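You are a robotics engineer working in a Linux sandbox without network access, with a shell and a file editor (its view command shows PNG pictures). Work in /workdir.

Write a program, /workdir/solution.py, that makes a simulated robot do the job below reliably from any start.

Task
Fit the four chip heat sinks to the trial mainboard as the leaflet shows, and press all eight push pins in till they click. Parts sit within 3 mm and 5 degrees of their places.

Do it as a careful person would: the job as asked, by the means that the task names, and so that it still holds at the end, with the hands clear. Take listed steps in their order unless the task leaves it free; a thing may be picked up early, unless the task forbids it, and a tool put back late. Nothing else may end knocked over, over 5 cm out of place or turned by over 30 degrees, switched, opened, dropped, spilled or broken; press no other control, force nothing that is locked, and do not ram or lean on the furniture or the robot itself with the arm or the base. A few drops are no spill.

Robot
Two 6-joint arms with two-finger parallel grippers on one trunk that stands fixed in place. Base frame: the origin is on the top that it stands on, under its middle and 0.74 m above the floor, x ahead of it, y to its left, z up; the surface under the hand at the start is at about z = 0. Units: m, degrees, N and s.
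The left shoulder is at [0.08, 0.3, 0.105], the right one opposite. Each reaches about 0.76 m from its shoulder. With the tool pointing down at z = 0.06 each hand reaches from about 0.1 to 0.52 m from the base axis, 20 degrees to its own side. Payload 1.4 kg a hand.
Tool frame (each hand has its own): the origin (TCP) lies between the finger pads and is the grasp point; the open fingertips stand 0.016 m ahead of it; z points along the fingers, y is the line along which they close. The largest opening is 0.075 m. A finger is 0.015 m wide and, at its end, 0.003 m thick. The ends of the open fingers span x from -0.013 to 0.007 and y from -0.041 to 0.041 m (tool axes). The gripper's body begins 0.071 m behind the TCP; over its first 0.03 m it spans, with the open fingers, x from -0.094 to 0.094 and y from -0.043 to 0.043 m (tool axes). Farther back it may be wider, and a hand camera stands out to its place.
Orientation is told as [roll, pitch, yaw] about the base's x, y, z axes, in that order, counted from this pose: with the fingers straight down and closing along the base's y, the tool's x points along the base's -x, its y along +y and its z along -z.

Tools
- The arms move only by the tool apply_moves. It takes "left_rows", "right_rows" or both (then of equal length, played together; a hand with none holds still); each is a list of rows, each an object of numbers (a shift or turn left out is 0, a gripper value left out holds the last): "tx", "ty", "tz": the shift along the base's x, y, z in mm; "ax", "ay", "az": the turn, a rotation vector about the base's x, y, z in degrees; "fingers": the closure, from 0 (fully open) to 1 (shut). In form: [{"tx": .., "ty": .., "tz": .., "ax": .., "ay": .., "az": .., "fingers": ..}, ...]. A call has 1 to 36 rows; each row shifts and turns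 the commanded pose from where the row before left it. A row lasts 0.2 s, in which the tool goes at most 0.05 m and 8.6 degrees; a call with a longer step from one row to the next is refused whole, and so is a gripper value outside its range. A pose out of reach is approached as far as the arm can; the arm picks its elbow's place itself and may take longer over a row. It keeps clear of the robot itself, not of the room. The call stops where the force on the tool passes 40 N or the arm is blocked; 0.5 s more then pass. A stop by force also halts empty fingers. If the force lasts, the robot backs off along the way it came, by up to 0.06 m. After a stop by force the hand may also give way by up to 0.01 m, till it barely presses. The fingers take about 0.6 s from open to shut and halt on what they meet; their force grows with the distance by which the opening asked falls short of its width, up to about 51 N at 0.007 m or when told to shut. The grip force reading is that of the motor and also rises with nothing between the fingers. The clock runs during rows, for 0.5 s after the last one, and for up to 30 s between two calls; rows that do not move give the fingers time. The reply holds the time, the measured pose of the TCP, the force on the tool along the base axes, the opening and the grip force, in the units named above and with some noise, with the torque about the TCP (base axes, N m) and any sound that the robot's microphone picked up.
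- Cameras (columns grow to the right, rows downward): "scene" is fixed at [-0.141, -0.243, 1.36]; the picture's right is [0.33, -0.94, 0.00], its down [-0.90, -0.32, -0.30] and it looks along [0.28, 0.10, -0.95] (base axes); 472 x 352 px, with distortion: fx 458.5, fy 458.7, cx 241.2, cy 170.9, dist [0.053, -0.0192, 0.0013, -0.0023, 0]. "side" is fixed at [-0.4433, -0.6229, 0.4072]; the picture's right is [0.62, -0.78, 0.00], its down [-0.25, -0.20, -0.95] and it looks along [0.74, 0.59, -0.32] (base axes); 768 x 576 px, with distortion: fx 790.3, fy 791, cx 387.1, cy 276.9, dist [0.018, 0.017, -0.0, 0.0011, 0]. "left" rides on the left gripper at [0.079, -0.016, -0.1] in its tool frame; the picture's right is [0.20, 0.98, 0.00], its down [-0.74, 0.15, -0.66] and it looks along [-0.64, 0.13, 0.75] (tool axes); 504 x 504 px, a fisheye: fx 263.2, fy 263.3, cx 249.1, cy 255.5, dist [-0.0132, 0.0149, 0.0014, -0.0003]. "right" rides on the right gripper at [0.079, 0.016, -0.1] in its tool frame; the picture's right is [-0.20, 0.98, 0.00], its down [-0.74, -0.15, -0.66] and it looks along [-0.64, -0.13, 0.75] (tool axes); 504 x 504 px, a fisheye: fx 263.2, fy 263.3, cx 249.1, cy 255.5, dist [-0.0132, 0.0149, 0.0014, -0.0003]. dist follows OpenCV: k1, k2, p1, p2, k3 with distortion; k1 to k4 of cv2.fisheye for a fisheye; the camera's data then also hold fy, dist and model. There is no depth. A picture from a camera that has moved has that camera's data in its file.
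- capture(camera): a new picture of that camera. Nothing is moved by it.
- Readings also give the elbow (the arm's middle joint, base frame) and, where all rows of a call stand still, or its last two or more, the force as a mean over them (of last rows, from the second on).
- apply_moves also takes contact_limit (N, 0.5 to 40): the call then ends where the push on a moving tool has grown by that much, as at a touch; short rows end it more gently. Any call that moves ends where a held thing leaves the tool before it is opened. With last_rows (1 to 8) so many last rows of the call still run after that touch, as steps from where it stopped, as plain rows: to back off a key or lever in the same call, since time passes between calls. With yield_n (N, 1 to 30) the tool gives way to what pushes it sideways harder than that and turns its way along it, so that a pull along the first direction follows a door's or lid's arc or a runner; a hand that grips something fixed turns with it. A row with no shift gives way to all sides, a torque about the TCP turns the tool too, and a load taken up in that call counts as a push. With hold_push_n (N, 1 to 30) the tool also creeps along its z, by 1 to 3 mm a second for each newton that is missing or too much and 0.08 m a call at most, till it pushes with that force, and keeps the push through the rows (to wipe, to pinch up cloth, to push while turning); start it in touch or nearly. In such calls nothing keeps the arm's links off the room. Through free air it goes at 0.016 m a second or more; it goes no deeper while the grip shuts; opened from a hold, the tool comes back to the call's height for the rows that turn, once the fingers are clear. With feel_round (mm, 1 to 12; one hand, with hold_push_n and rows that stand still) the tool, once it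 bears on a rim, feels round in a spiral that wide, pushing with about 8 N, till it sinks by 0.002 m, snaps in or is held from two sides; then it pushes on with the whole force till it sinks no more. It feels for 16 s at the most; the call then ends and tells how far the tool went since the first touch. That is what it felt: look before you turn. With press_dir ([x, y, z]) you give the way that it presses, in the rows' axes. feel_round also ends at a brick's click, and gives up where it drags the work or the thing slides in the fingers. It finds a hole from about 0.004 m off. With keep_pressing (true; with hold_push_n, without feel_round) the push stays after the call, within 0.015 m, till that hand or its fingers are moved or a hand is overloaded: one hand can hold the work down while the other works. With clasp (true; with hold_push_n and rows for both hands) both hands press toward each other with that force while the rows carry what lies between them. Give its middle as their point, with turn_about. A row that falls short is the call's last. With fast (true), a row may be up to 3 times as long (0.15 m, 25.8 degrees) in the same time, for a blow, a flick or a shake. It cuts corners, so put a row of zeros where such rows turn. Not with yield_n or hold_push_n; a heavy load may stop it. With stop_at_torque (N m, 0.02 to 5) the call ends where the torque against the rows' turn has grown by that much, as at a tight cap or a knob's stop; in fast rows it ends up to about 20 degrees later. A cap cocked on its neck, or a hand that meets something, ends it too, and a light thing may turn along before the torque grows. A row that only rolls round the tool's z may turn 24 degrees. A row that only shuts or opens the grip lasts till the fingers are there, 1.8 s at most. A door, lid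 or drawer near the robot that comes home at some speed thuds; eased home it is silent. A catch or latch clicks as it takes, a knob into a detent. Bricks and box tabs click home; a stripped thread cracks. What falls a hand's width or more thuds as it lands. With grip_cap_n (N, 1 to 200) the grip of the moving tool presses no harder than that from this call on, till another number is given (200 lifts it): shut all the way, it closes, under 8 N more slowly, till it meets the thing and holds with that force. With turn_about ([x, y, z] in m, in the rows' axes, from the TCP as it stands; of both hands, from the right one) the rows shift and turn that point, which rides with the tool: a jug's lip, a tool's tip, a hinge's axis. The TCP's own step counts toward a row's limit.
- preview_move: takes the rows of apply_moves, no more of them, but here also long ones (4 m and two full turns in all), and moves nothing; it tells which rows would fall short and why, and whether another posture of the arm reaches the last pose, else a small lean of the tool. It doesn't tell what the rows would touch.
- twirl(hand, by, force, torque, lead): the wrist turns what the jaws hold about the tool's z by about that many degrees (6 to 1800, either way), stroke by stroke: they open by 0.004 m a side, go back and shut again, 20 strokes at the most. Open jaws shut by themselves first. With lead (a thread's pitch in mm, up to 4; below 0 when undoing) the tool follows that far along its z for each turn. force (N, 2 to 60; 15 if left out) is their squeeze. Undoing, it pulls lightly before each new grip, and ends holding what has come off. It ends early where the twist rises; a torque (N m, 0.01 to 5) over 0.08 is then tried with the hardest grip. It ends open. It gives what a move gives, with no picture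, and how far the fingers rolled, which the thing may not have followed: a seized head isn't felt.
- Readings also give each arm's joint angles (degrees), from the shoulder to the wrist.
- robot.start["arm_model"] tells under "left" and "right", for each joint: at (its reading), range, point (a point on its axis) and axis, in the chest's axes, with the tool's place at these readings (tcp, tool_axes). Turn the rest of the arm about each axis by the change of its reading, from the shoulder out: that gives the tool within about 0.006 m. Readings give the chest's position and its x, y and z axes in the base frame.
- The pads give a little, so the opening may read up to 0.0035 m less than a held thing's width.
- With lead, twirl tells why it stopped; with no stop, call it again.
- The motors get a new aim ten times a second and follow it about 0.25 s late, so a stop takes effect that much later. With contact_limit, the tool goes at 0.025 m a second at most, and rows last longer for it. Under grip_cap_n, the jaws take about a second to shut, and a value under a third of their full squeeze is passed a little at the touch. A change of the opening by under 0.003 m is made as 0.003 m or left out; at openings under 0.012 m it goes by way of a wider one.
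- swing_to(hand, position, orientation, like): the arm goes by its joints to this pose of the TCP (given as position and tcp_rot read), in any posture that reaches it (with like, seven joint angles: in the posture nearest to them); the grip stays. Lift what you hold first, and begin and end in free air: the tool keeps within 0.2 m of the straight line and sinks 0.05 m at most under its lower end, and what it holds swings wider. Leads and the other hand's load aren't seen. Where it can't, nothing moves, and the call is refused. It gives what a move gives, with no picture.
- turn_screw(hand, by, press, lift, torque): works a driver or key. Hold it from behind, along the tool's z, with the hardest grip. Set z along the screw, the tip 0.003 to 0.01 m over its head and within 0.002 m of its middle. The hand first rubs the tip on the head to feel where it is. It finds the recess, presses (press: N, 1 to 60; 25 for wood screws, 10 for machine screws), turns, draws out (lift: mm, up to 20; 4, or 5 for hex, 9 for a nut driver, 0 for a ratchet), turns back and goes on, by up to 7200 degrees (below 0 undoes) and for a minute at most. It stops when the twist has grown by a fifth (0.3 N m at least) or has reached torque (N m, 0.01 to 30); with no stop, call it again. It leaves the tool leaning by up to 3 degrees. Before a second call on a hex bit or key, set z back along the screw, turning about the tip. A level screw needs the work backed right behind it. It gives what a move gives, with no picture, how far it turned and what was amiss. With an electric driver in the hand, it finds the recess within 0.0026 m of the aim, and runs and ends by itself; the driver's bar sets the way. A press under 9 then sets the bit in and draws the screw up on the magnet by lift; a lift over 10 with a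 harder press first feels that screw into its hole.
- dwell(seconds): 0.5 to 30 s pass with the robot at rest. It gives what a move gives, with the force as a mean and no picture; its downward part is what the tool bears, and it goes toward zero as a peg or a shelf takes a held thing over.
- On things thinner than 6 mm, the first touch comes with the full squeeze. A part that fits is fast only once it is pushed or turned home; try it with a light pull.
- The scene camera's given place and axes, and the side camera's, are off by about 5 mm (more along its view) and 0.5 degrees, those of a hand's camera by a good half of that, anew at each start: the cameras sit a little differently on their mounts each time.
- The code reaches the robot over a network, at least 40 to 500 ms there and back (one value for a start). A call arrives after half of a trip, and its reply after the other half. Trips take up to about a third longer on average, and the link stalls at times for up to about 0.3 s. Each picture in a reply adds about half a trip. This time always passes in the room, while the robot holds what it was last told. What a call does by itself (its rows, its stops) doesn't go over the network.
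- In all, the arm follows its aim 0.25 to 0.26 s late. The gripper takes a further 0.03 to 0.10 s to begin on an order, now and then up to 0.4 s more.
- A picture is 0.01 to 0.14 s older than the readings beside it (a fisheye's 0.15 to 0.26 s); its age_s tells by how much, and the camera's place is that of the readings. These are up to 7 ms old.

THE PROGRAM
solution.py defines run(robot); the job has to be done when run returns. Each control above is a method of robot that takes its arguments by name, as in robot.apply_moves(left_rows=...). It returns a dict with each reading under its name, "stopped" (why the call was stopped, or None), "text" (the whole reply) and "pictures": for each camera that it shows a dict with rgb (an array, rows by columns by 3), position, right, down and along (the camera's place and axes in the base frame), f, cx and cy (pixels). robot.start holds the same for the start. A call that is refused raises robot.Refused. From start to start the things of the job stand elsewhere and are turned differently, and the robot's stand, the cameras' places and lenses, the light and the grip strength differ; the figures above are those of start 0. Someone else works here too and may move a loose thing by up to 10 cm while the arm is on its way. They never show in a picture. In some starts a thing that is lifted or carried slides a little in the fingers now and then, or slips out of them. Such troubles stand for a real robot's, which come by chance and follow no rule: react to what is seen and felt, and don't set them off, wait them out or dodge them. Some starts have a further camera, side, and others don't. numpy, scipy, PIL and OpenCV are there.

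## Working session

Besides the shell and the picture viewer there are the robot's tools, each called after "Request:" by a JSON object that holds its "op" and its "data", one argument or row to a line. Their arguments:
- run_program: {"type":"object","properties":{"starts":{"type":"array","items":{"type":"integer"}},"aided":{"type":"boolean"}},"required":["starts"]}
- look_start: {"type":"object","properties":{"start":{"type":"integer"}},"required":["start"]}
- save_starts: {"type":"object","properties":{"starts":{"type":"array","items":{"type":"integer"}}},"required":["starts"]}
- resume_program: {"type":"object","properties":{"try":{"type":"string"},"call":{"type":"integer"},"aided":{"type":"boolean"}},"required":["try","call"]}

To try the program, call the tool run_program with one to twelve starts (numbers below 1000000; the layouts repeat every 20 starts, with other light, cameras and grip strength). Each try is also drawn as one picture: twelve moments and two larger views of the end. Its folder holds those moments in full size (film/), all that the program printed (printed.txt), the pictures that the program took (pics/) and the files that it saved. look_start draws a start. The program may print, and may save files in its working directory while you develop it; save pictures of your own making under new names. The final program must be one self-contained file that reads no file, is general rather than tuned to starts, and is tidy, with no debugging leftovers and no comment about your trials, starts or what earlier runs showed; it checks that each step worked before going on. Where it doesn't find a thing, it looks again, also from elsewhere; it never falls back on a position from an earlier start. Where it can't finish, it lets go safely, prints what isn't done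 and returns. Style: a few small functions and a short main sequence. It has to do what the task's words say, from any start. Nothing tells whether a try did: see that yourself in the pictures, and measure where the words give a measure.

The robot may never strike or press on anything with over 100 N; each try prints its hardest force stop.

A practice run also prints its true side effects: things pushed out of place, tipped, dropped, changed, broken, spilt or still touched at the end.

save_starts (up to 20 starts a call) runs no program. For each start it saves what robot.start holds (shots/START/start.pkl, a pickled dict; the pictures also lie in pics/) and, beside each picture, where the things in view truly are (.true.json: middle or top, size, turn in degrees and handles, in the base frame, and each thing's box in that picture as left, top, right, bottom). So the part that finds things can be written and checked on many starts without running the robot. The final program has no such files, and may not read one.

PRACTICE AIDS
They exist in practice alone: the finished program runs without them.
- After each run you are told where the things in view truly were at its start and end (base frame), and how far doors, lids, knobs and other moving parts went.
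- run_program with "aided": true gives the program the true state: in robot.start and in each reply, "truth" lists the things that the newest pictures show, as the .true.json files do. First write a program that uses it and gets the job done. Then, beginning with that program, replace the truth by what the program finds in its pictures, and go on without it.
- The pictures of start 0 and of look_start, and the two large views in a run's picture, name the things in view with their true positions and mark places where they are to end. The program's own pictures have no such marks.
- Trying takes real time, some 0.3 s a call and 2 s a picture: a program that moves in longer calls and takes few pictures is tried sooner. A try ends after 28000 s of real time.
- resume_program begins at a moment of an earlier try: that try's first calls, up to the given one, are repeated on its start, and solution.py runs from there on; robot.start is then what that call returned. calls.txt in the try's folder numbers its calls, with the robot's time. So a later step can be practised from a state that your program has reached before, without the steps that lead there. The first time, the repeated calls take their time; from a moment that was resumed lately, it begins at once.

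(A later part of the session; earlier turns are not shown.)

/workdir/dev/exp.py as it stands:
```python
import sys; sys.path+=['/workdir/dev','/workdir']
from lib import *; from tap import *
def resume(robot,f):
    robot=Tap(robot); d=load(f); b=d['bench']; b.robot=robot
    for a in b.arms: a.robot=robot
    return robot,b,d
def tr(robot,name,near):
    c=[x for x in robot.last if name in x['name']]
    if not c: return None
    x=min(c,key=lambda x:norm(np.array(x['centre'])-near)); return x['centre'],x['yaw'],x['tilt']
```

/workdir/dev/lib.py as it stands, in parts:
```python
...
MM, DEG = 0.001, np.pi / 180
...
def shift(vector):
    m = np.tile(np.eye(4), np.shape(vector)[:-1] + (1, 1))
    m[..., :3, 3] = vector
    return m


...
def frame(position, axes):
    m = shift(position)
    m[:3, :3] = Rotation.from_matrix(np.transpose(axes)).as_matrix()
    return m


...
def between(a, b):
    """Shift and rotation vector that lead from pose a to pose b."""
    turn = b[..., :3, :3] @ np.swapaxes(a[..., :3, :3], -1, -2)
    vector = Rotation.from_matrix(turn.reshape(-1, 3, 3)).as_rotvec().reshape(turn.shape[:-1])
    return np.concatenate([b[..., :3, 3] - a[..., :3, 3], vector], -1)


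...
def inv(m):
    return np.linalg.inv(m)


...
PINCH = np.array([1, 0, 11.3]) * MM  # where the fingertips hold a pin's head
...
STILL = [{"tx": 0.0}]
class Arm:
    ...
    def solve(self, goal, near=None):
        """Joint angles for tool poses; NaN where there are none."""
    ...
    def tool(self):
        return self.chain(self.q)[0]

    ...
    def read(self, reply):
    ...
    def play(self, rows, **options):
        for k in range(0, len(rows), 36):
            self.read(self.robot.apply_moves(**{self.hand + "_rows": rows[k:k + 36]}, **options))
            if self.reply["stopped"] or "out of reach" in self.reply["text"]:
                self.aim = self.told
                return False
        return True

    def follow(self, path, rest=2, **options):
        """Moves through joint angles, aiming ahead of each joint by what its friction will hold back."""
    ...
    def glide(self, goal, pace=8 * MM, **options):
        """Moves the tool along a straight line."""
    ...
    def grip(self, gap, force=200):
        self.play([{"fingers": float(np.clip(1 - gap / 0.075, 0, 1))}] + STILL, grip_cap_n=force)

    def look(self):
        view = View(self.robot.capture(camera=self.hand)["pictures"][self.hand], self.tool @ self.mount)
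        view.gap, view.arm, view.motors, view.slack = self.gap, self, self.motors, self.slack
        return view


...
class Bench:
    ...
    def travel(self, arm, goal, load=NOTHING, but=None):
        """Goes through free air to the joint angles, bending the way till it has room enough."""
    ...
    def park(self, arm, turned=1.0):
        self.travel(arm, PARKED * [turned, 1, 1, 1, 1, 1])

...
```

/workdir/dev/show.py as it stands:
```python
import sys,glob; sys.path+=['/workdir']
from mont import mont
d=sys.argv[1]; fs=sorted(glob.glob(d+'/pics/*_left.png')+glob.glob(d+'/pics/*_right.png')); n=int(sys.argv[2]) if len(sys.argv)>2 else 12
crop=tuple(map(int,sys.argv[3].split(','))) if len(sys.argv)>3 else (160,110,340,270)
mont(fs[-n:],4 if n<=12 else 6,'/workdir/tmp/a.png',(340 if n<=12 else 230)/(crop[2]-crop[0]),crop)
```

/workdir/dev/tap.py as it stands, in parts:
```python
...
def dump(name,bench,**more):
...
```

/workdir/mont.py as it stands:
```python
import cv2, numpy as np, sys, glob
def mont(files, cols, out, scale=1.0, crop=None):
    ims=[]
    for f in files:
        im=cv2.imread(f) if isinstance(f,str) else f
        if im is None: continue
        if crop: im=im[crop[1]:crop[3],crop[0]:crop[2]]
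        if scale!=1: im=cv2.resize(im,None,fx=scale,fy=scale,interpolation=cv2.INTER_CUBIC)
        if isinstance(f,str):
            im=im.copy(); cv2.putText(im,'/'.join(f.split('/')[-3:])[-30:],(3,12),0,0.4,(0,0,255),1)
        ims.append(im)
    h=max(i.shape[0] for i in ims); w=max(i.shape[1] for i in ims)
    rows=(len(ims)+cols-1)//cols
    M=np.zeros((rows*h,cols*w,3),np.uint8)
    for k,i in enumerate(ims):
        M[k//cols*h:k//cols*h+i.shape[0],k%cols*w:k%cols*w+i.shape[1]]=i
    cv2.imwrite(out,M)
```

Request:
{"op": "resume_program", "data": {
  "try": "019_start0",
  "call": 126
}}

```text
start 0: the program ran to its end; ended at 354 s after 37 calls; force stops 0; side effects: pp pin6 is still touched; picture: runs/020_start0/film.png
truly, at the start (base frame, m): chip heat sink middle [0.396, 0.153, 0.013], turned 8.0 degrees; chip heat sink middle [0.203, 0.183, 0.009], turned -162.0 degrees; chip heat sink middle [0.372, 0.257, 0.012], turned -73.0 degrees; chip heat sink middle [0.184, 0.016, 0.008], turned 129.0 degrees; push pin middle [0.3, -0.411, 0.004], turned 80.0 degrees; push pin middle [0.268, -0.121, 0.011], turned -170.0 degrees; push pin middle [0.173, -0.417, 0.004], turned 114.0 degrees; push pin middle [0.219, -0.079, 0.004], turned -164.0 degrees; push pin middle [0.452, -0.029, 0.011], turned -84.0 degrees; push pin middle [0.479, -0.202, 0.004], turned -40.0 degrees; push pin middle [0.272, -0.221, 0.004], turned -63.0 degrees; push pin middle [0.157, -0.091, 0.004], turned -47.0 degrees; carton middle [0.48, 0.475, 0.045], turned 0.0 degrees; carton middle [0.48, -0.555, 0.045], turned 0.0 degrees; trial mainboard leaflet middle [0.607, 0.068, 0.133], turned -95.0 degrees; carton middle [0.48, 0.705, 0.045], turned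 0.0 degrees
truly, at the end (base frame, m): chip heat sink middle [0.396, 0.153, 0.013], turned 8.0 degrees; chip heat sink middle [0.274, 0.149, 0.009], turned -161.0 degrees; chip heat sink middle [0.372, 0.257, 0.012], turned -73.0 degrees; chip heat sink middle [0.184, 0.016, 0.008], turned 129.0 degrees; push pin middle [0.3, -0.411, 0.004], turned 80.0 degrees; push pin middle [0.268, -0.121, 0.011], turned -170.0 degrees; push pin middle [0.173, -0.417, 0.004], turned 114.0 degrees; push pin middle [0.219, -0.079, 0.004], turned -164.0 degrees; push pin middle [0.452, -0.029, 0.011], turned -84.0 degrees; push pin middle [0.479, -0.202, 0.004], turned -40.0 degrees; push pin middle [0.273, -0.223, 0.005], turned -148.0 degrees; push pin middle [0.157, -0.091, 0.004], turned -47.0 degrees; carton middle [0.48, 0.475, 0.045], turned 0.0 degrees; carton middle [0.48, 0.705, 0.045], turned 0.0 degrees; carton middle [0.48, -0.555, 0.045], turned 0.0 degrees; fin pack middle [0.285, 0.925, 0.01], turned -90.0 degrees
cap 3 17.7/2.3 17.7/1.4 8.5/51.6 20.6/0.0
cap 5 9.2/8.3 9.2/9.1 8.5/50.9 20.6/0.0
cap 8 9.3/5.6 9.3/5.1 8.5/49.8 20.6/0.0
cap 15 8.7/31.4 8.7/30.6 8.7/31.3 19.6/0.1
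gap 9.5 9.7/2.9 8.4/51.0 20.4/0.1
gap 9 9.5/3.2 8.5/48.2 20.4/0.1
gap 8 8.5/29.4 8.5/29.4 19.6/0.2
gap 7 8.5/32.1 8.5/31.5 19.6/0.1
gap 5 8.5/35.3 8.5/35.4 19.5/0.1
full then cap 8.4/50.9 9.0/10.9 9.2/6.7 8.4/51.0 20.4/0.1
: [-0.05, -0.45, -0.05]
left_ft_torque: [0.0, -0.02, -0.02]
left_finger_gap: 0.0147
left_grasp_force: 0.0
left_joint angles: [-75.6, -0.4, 0.0, 87.6, 75.8, 88.3, 1.4]
left_elbow: [0.0649, 0.318, 0.3691]
right_position: [0.2603, -0.2001, 0.0173]
right_tcp_rot: [-3.0, -4.2, 115.7]
right_force: [-1.3, 0.5, 4.8]
right_mean force: [-0.8, 0.13, 5.01]
right_ft_torque: [-0.04, 0.03, 0.03]
right_finger_gap: 0.0092
right_grasp_force: 7.7
right_joint angles: [34.9, -7.8, 0.0, 136.5, 47.6, 86.3, -80.6]
right_elbow: [0.0471, -0.309, 0.367]
right joints allow a turn about the tool's z of: [220.0, -30.0]
chest position: [0.0002, 0.0001, 0.105]
chest axes: [[1.0, 0.0, 0.0], [0.0, 1.0, 0.0], [0.0, 0.0, 1.0]]
```

```bash
cd /workdir && cat > solution.py <<'E'
import sys; sys.path.insert(0,'/workdir/dev')
from exp import *
def run(robot):
    robot,b,d=resume(robot,'/workdir/runs/019_start0/s1.pkl'); a,h=b.arms[1],b.arms[0]; V=[]
    peg=lambda phi,out=0: a.tool@shift(PINCH+0.023*np.array([np.sin(phi),0,np.cos(phi)])+a.side*-out*Y)@frame([0,0,0],[-Z,np.cross(a.side*Y,-Z),a.side*Y])@shift(-0.010*Z)
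    h.grip(0); b.travel(h,h.solve(peg(120*DEG,0.09))); h.glide(peg(120*DEG,0.012)); h.glide(peg(120*DEG),pace=4*MM); V+=[a.look(),h.look()]
    a.grip(0,4); print(a.gap,a.reply['right_grasp_force']);a.grip(0,4); print(a.gap,a.reply['right_grasp_force'])
    for p0,p1 in ((120,90),(90,60),(60,30)):
        h.follow(h.solve(np.array([peg(p*DEG) for p in np.linspace(p0,p1,6)[1:]]),h.q)); V+=[a.look(),h.look()]; print(tr(robot,'pin',a.tool[:3,3]),h.reply['right_finger_gap'],h.reply['right_grasp_force'],h.reply['right_position'],between(peg(p1*DEG),h.tool)[:3]*1000)
    a.grip(0); h.glide(peg(45*DEG,0.0)); h.glide(peg(45*DEG,0.02)); V+=[a.look(),h.look()]; h.glide(peg(45*DEG,0.09)); V+=[a.look(),h.look()]; print(a.gap,a.reply['right_grasp_force'],tr(robot,'pin',a.tool[:3,3]),a.tool[:3,2],robot.n)
    b.park(h); print(robot.n); dump('s2.pkl',b,V=V)
E
```

```text
(no output)
```

Request:
{"op": "resume_program", "data": {
  "try": "019_start0",
  "call": 132,
  "aided": true
}}

```text
start 0: the program ran to its end; ended at 335 s after 26 calls; force stops 0; side effects: pp pin6 is still touched; picture: runs/021_start0/film.png
truly, at the start (base frame, m): chip heat sink middle [0.396, 0.153, 0.013], turned 8.0 degrees; chip heat sink middle [0.203, 0.183, 0.009], turned -162.0 degrees; chip heat sink middle [0.372, 0.257, 0.012], turned -73.0 degrees; chip heat sink middle [0.184, 0.016, 0.008], turned 129.0 degrees; push pin middle [0.3, -0.411, 0.004], turned 80.0 degrees; push pin middle [0.268, -0.121, 0.011], turned -170.0 degrees; push pin middle [0.173, -0.417, 0.004], turned 114.0 degrees; push pin middle [0.219, -0.079, 0.004], turned -164.0 degrees; push pin middle [0.452, -0.029, 0.011], turned -84.0 degrees; push pin middle [0.479, -0.202, 0.004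], turned -40.0 degrees; push pin middle [0.272, -0.221, 0.004], turned -63.0 degrees; push pin middle [0.157, -0.091, 0.004], turned -47.0 degrees; carton middle [0.48, 0.475, 0.045], turned 0.0 degrees; carton middle [0.48, -0.555, 0.045], turned 0.0 degrees; trial mainboard leaflet middle [0.607, 0.068, 0.133], turned -95.0 degrees; carton middle [0.48, 0.705, 0.045], turned 0.0 degrees
truly, at the end (base frame, m): chip heat sink middle [0.396, 0.153, 0.013], turned 8.0 degrees; chip heat sink middle [0.274, 0.149, 0.009], turned -161.0 degrees; chip heat sink middle [0.372, 0.257, 0.012], turned -73.0 degrees; chip heat sink middle [0.184, 0.016, 0.008], turned 129.0 degrees; push pin middle [0.3, -0.411, 0.004], turned 80.0 degrees; push pin middle [0.268, -0.121, 0.011], turned -170.0 degrees; push pin middle [0.173, -0.417, 0.004], turned 114.0 degrees; push pin middle [0.219, -0.079, 0.004], turned -164.0 degrees; push pin middle [0.452, -0.029, 0.011], turned -84.0 degrees; push pin middle [0.479, -0.202, 0.004], turned -40.0 degrees; push pin middle [0.319, 0.061, 0.178], turned -122.0 degrees; push pin middle [0.157, -0.091, 0.004], turned -47.0 degrees; trial mainboard leaflet middle [0.607, 0.068, 0.133], turned -95.0 degrees; carton middle [0.48, 0.475, 0.045], turned 0.0 degrees; carton middle [0.48, 0.705, 0.045], turned 0.0 degrees; fin pack middle [0.285, 0.925, 0.01], turned -90.0 degrees
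0.0085 29.5
0.0085 28.7
([0.315, 0.057, 0.174], -121.0, 54) 0.0085 29.1 [0.3075, 0.0536, 0.208] [-3.78 -5.15  7.42]
([0.316, 0.058, 0.175], -122.0, 54) 0.0085 29.1 [0.3087, 0.0546, 0.2084] [-9.8  -7.92 11.01]
([0.321, 0.058, 0.175], -123.0, 53) 0.0085 28.8 [0.3128, 0.0545, 0.2097] [-15.43 -10.77  11.09]
0.0085 29.2 ([0.319, 0.061, 0.178], -122.0, 53) [ 0.59  0.64 -0.49] 25
26
```

```bash
cd /workdir && python dev/show.py runs/021_start0 12 170,110,340,280
```

```text
(no output)
```

View /workdir/tmp/a.png

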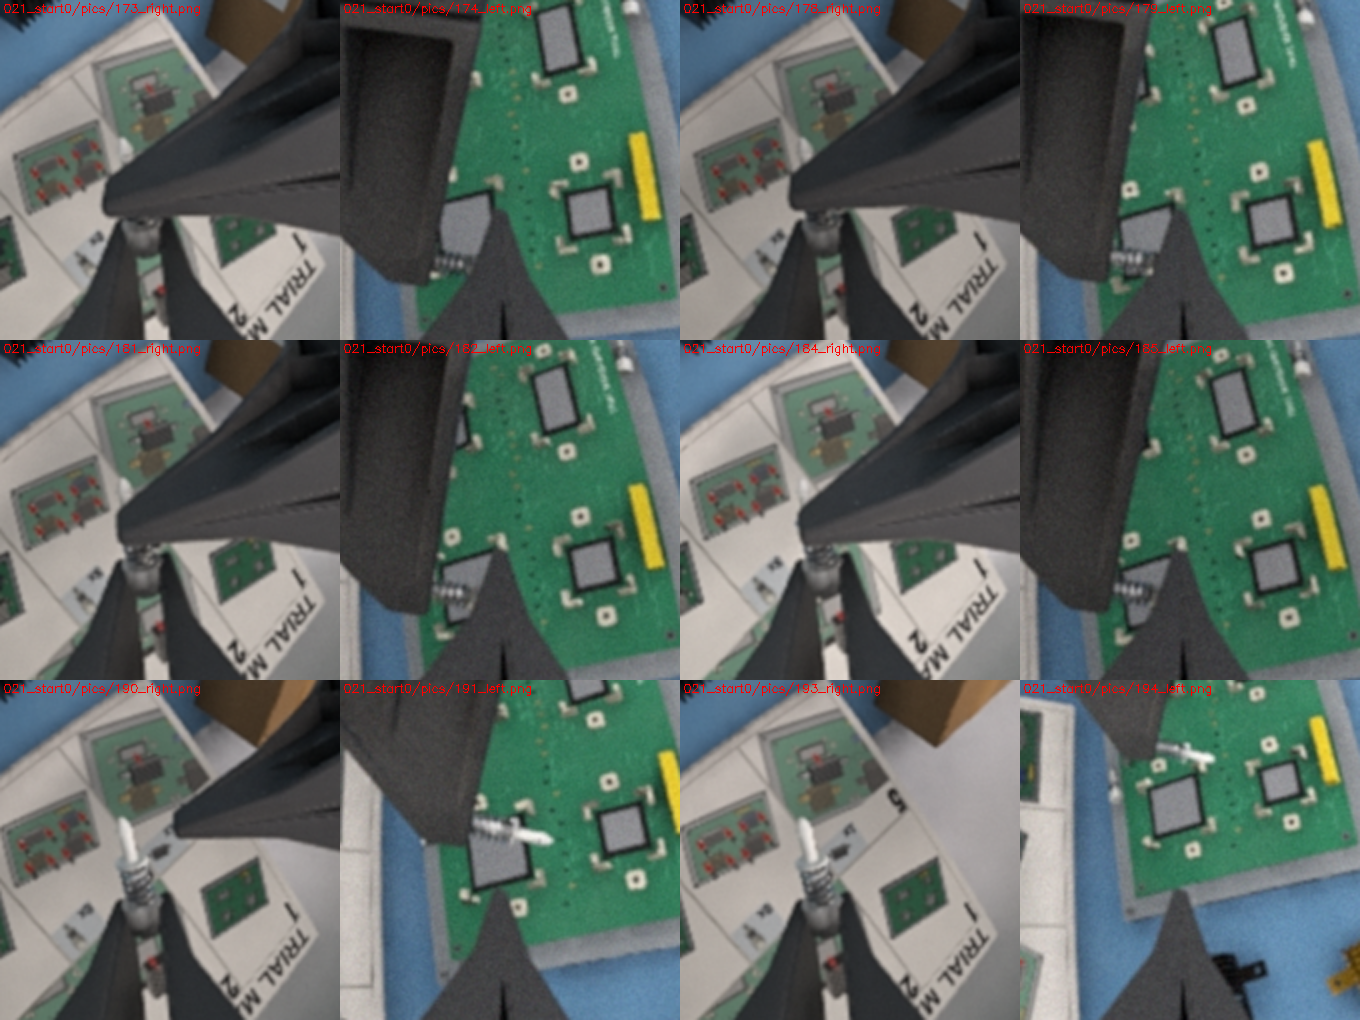

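```bash
cd /workdir && cat > solution.py <<'E'
import sys; sys.path.insert(0,'/workdir/dev')
from exp import *
def run(robot):
    robot,b,d=resume(robot,'/workdir/runs/019_start0/s1.pkl'); a,h=b.arms[1],b.arms[0]; V=[]
    a.play(STILL); a.aim=a.told; h.read(a.reply)
    a.grip(0); print(a.gap,a.reply['right_grasp_force']); a.glide(shift(0.04*Z)@a.tool); b.travel(a,np.radians([50,-10,120,10,90,50]))
    peg=lambda phi,out=0: a.tool@shift(PINCH+0.023*np.array([np.sin(phi),0,np.cos(phi)])+a.side*-out*Y)@frame([0,0,0],[-Z,np.cross(a.side*Y,-Z),a.side*Y])@shift(-0.010*Z)
    h.grip(0); b.travel(h,h.solve(peg(120*DEG,0.09))); h.glide(peg(120*DEG,0.02)); V+=[a.look(),h.look()]; h.glide(peg(120*DEG),pace=4*MM)
    print('station',robot.n); dump('s1.pkl',b,V=V)
    a.grip(0,4); print(a.gap,a.reply['right_grasp_force']);a.grip(0,4); print(a.gap,a.reply['right_grasp_force'])
    for p0,p1 in ((120,90),(90,60),(60,30)):
        h.follow(h.solve(np.array([peg(p*DEG) for p in np.linspace(p0,p1,6)[1:]]),h.q)); V+=[a.look(),h.look()]; print(tr(robot,'pin',a.tool[:3,3]),h.reply['right_finger_gap'],h.reply['right_grasp_force'],h.reply['right_position'],between(peg(p1*DEG),h.tool)[:3]*1000)
    a.grip(0); h.glide(peg(45*DEG,0.0)); h.glide(peg(45*DEG,0.02)); V+=[a.look(),h.look()]; h.glide(peg(45*DEG,0.09)); V+=[a.look(),h.look()]; print(a.gap,a.reply['right_grasp_force'],tr(robot,'pin',a.tool[:3,3]),a.tool[:3,2],robot.n)
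    b.park(h); print(robot.n); dump('s2.pkl',b,V=V)
E
```

```text
(no output)
```

Request:
{"op": "resume_program", "data": {
  "try": "019_start0",
  "call": 126,
  "aided": true
}}

```text
start 0: the program ran to its end; ended at 334 s after 30 calls; force stops 0; side effects: pp pin6 is still touched; picture: runs/022_start0/film.png
truly, at the start (base frame, m): chip heat sink middle [0.396, 0.153, 0.013], turned 8.0 degrees; chip heat sink middle [0.203, 0.183, 0.009], turned -162.0 degrees; chip heat sink middle [0.372, 0.257, 0.012], turned -73.0 degrees; chip heat sink middle [0.184, 0.016, 0.008], turned 129.0 degrees; push pin middle [0.3, -0.411, 0.004], turned 80.0 degrees; push pin middle [0.268, -0.121, 0.011], turned -170.0 degrees; push pin middle [0.173, -0.417, 0.004], turned 114.0 degrees; push pin middle [0.219, -0.079, 0.004], turned -164.0 degrees; push pin middle [0.452, -0.029, 0.011], turned -84.0 degrees; push pin middle [0.479, -0.202, 0.004], turned -40.0 degrees; push pin middle [0.272, -0.221, 0.004], turned -63.0 degrees; push pin middle [0.157, -0.091, 0.004], turned -47.0 degrees; carton middle [0.48, 0.475, 0.045], turned 0.0 degrees; carton middle [0.48, -0.555, 0.045], turned 0.0 degrees; trial mainboard leaflet middle [0.607, 0.068, 0.133], turned -95.0 degrees; carton middle [0.48, 0.705, 0.045], turned 0.0 degrees
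truly, at the end (base frame, m): chip heat sink middle [0.396, 0.153, 0.013], turned 8.0 degrees; chip heat sink middle [0.274, 0.149, 0.009], turned -161.0 degrees; chip heat sink middle [0.372, 0.257, 0.012], turned -73.0 degrees; chip heat sink middle [0.184, 0.016, 0.008], turned 129.0 degrees; push pin middle [0.3, -0.411, 0.004], turned 80.0 degrees; push pin middle [0.268, -0.121, 0.011], turned -170.0 degrees; push pin middle [0.173, -0.417, 0.004], turned 114.0 degrees; push pin middle [0.219, -0.079, 0.004], turned -164.0 degrees; push pin middle [0.452, -0.029, 0.011], turned -84.0 degrees; push pin middle [0.479, -0.202, 0.004], turned -40.0 degrees; push pin middle [0.316, 0.057, 0.164], turned 160.0 degrees; push pin middle [0.157, -0.091, 0.004], turned -47.0 degrees; trial mainboard leaflet middle [0.607, 0.068, 0.133], turned -95.0 degrees; carton middle [0.48, 0.475, 0.045], turned 0.0 degrees; carton middle [0.48, 0.705, 0.045], turned 0.0 degrees; fin pack middle [0.285, 0.925, 0.01], turned -90.0 degrees
0.0084 51.1
station 10
0.0092 6.7
0.0092 6.6
([0.315, 0.048, 0.159], 172.0, 47) 0.0093 6.5 [0.3092, 0.0473, 0.1935] [-1.29 -3.07  7.66]
([0.317, 0.049, 0.158], 161.0, 41) 0.0092 6.7 [0.3094, 0.0472, 0.1934] [-3.94 -3.95  6.74]
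([0.32, 0.049, 0.158], 155.0, 39) 0.0093 7.4 [0.3109, 0.0463, 0.1933] [-5.84 -2.5   3.03]
0.0085 51.1 ([0.316, 0.057, 0.164], 159.0, 42) [ 0.58  0.63 -0.52] 29
30
```

```bash
cd /workdir && python dev/show.py runs/022_start0 12 170,110,340,280
```

```text
(no output)
```

View /workdir/tmp/a.png

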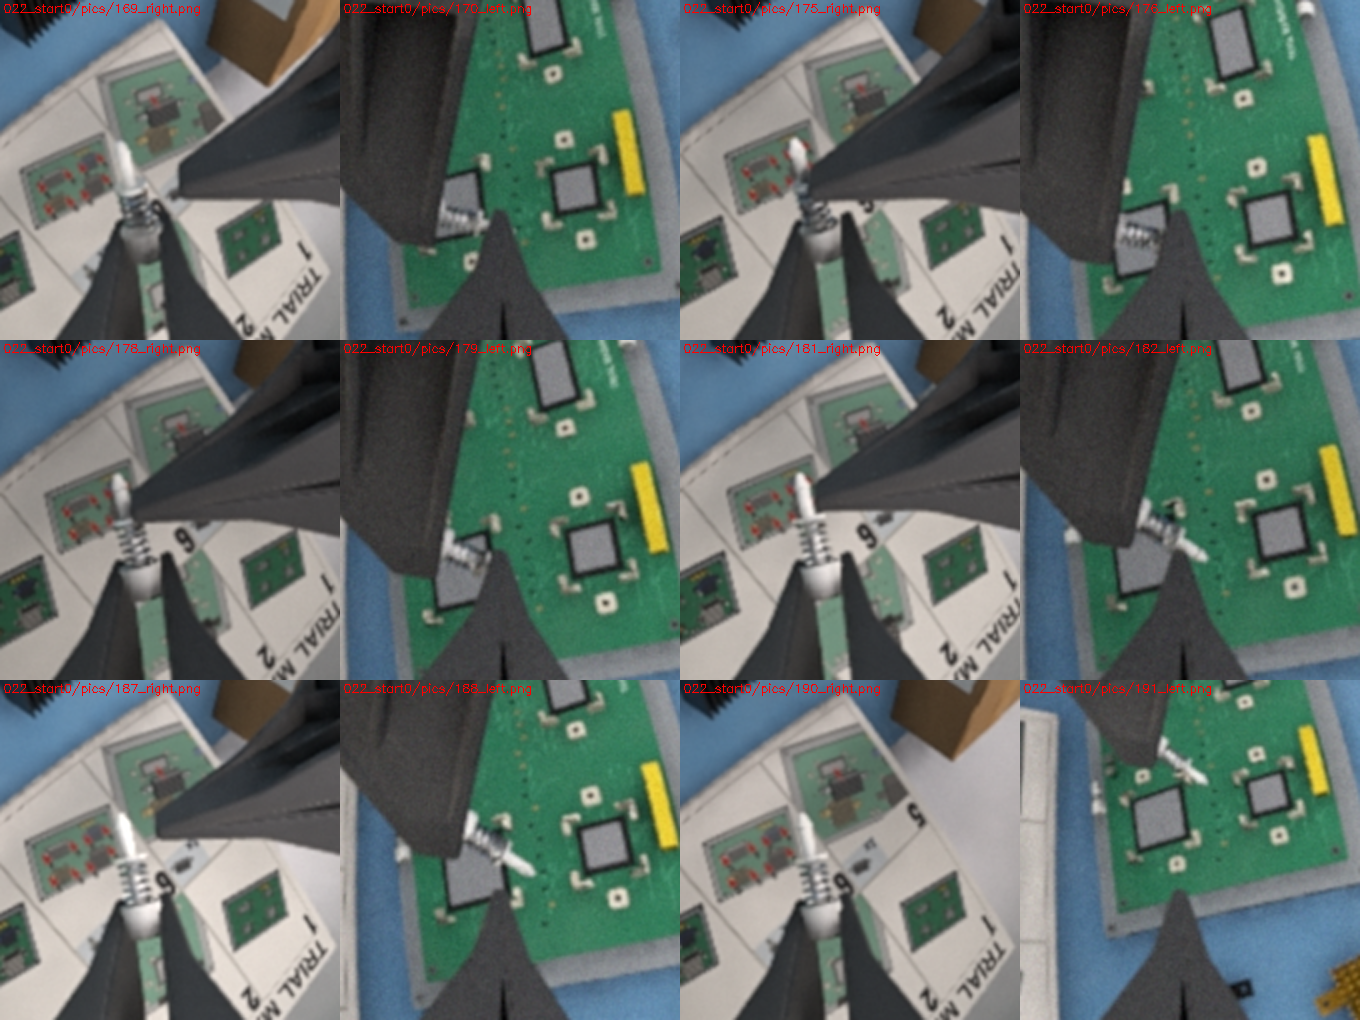

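```bash
cd /workdir && cat > solution.py <<'E'
import sys; sys.path.insert(0,'/workdir/dev')
from exp import *
def run(robot):
    robot,b,d=resume(robot,'/workdir/runs/022_start0/s1.pkl'); a,h=b.arms[1],b.arms[0]; V=[]
    T=a.tool
    peg=lambda phi,out=0: T@shift(PINCH+0.024*np.array([np.sin(phi),0,np.cos(phi)])+a.side*-out*Y)@frame([0,0,0],[-Z,np.cross(a.side*Y,-Z),a.side*Y])@shift(-0.010*Z)
    def show():
        V.append(h.look()); a.read(h.reply); c=tr(robot,'pin',a.tool[:3,3]); print((inv(a.tool)@np.r_[c[0],1])[:3]*1000,c[2],a.gap,a.reply['right_grasp_force'],end=' | ')
    h.glide(peg(120*DEG,0.03)); show(); a.grip(0,2); show(); print()
    for p in (100,85,70,55,40,25,10):
        h.glide(peg((p+30)*DEG,0.03),rest=0); h.glide(peg((p+30)*DEG),rest=0)
        h.follow(h.solve(np.array([peg(x*DEG) for x in np.linspace(p+30,p,6)[1:]]),h.q)); lag=(inv(T)@h.tool@shift(0.01*Z))[:3,3]-PINCH
        h.glide(peg((p+25)*DEG),rest=0); h.glide(peg((p+25)*DEG,0.03)); show(); print(p,np.arctan2(lag[0],lag[2])/DEG,lag*1000)
    dump('s2.pkl',b,V=V)
E
```

```text
(no output)
```

Request:
{"op": "resume_program", "data": {
  "try": "022_start0",
  "call": 136,
  "aided": true
}}

```text
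start 0: the program ran to its end; ended at 369 s after 46 calls; force stops 0; side effects: pp pin6 is still touched; picture: runs/023_start0/film.png
truly, at the start (base frame, m): chip heat sink middle [0.396, 0.153, 0.013], turned 8.0 degrees; chip heat sink middle [0.203, 0.183, 0.009], turned -162.0 degrees; chip heat sink middle [0.372, 0.257, 0.012], turned -73.0 degrees; chip heat sink middle [0.184, 0.016, 0.008], turned 129.0 degrees; push pin middle [0.3, -0.411, 0.004], turned 80.0 degrees; push pin middle [0.268, -0.121, 0.011], turned -170.0 degrees; push pin middle [0.173, -0.417, 0.004], turned 114.0 degrees; push pin middle [0.219, -0.079, 0.004], turned -164.0 degrees; push pin middle [0.452, -0.029, 0.011], turned -84.0 degrees; push pin middle [0.479, -0.202, 0.004], turned -40.0 degrees; push pin middle [0.272, -0.221, 0.004], turned -63.0 degrees; push pin middle [0.157, -0.091, 0.004], turned -47.0 degrees; carton middle [0.48, 0.475, 0.045], turned 0.0 degrees; carton middle [0.48, -0.555, 0.045], turned 0.0 degrees; trial mainboard leaflet middle [0.607, 0.068, 0.133], turned -95.0 degrees; carton middle [0.48, 0.705, 0.045], turned 0.0 degrees
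truly, at the end (base frame, m): chip heat sink middle [0.396, 0.153, 0.013], turned 8.0 degrees; chip heat sink middle [0.274, 0.149, 0.009], turned -161.0 degrees; chip heat sink middle [0.372, 0.257, 0.012], turned -73.0 degrees; chip heat sink middle [0.184, 0.016, 0.008], turned 129.0 degrees; push pin middle [0.3, -0.411, 0.004], turned 80.0 degrees; push pin middle [0.268, -0.121, 0.011], turned -170.0 degrees; push pin middle [0.173, -0.417, 0.004], turned 114.0 degrees; push pin middle [0.219, -0.079, 0.004], turned -164.0 degrees; push pin middle [0.452, -0.029, 0.011], turned -84.0 degrees; push pin middle [0.479, -0.202, 0.004], turned -40.0 degrees; push pin middle [0.324, 0.062, 0.171], turned 150.0 degrees; push pin middle [0.157, -0.091, 0.004], turned -47.0 degrees; trial mainboard leaflet middle [0.607, 0.068, 0.133], turned -95.0 degrees; carton middle [0.48, 0.475, 0.045], turned 0.0 degrees
[11.58 -1.   10.72] 54 0.0083 50.6 | [10.71  4.37 10.79] 54 0.0083 50.6 | 
[11.53  0.04 12.05] 48 0.0093 5.1 | 100 119.11375817887138 [ 20.03   1.35 -11.16]
[11.45 -0.63 14.68] 44 0.0093 5.0 | 85 101.23867087983984 [22.    1.62 -4.37]
[ 9.94 -0.99 16.09] 42 0.0093 4.8 | 70 74.10435342194141 [25.25 -0.99  7.19]
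[ 9.27 -0.57 16.2 ] 42 0.0093 4.7 | 55 63.73745785478759 [23.01 -0.58 11.35]
[ 8.91 -0.29 18.31] 41 0.0093 4.6 | 40 50.79753573616524 [19.56 -0.6  15.96]
[ 6.65 -0.15 19.72] 43 0.0093 4.4 | 25 38.275007385269255 [15.46 -1.03 19.59]
[ 5.27 -0.89 20.37] 47 0.0093 4.1 | 10 24.104461175347367 [10.26 -0.39 22.94]
```

```bash
cd /workdir && python dev/show.py runs/023_start0 9 180,125,290,225
```

```text
(no output)
```

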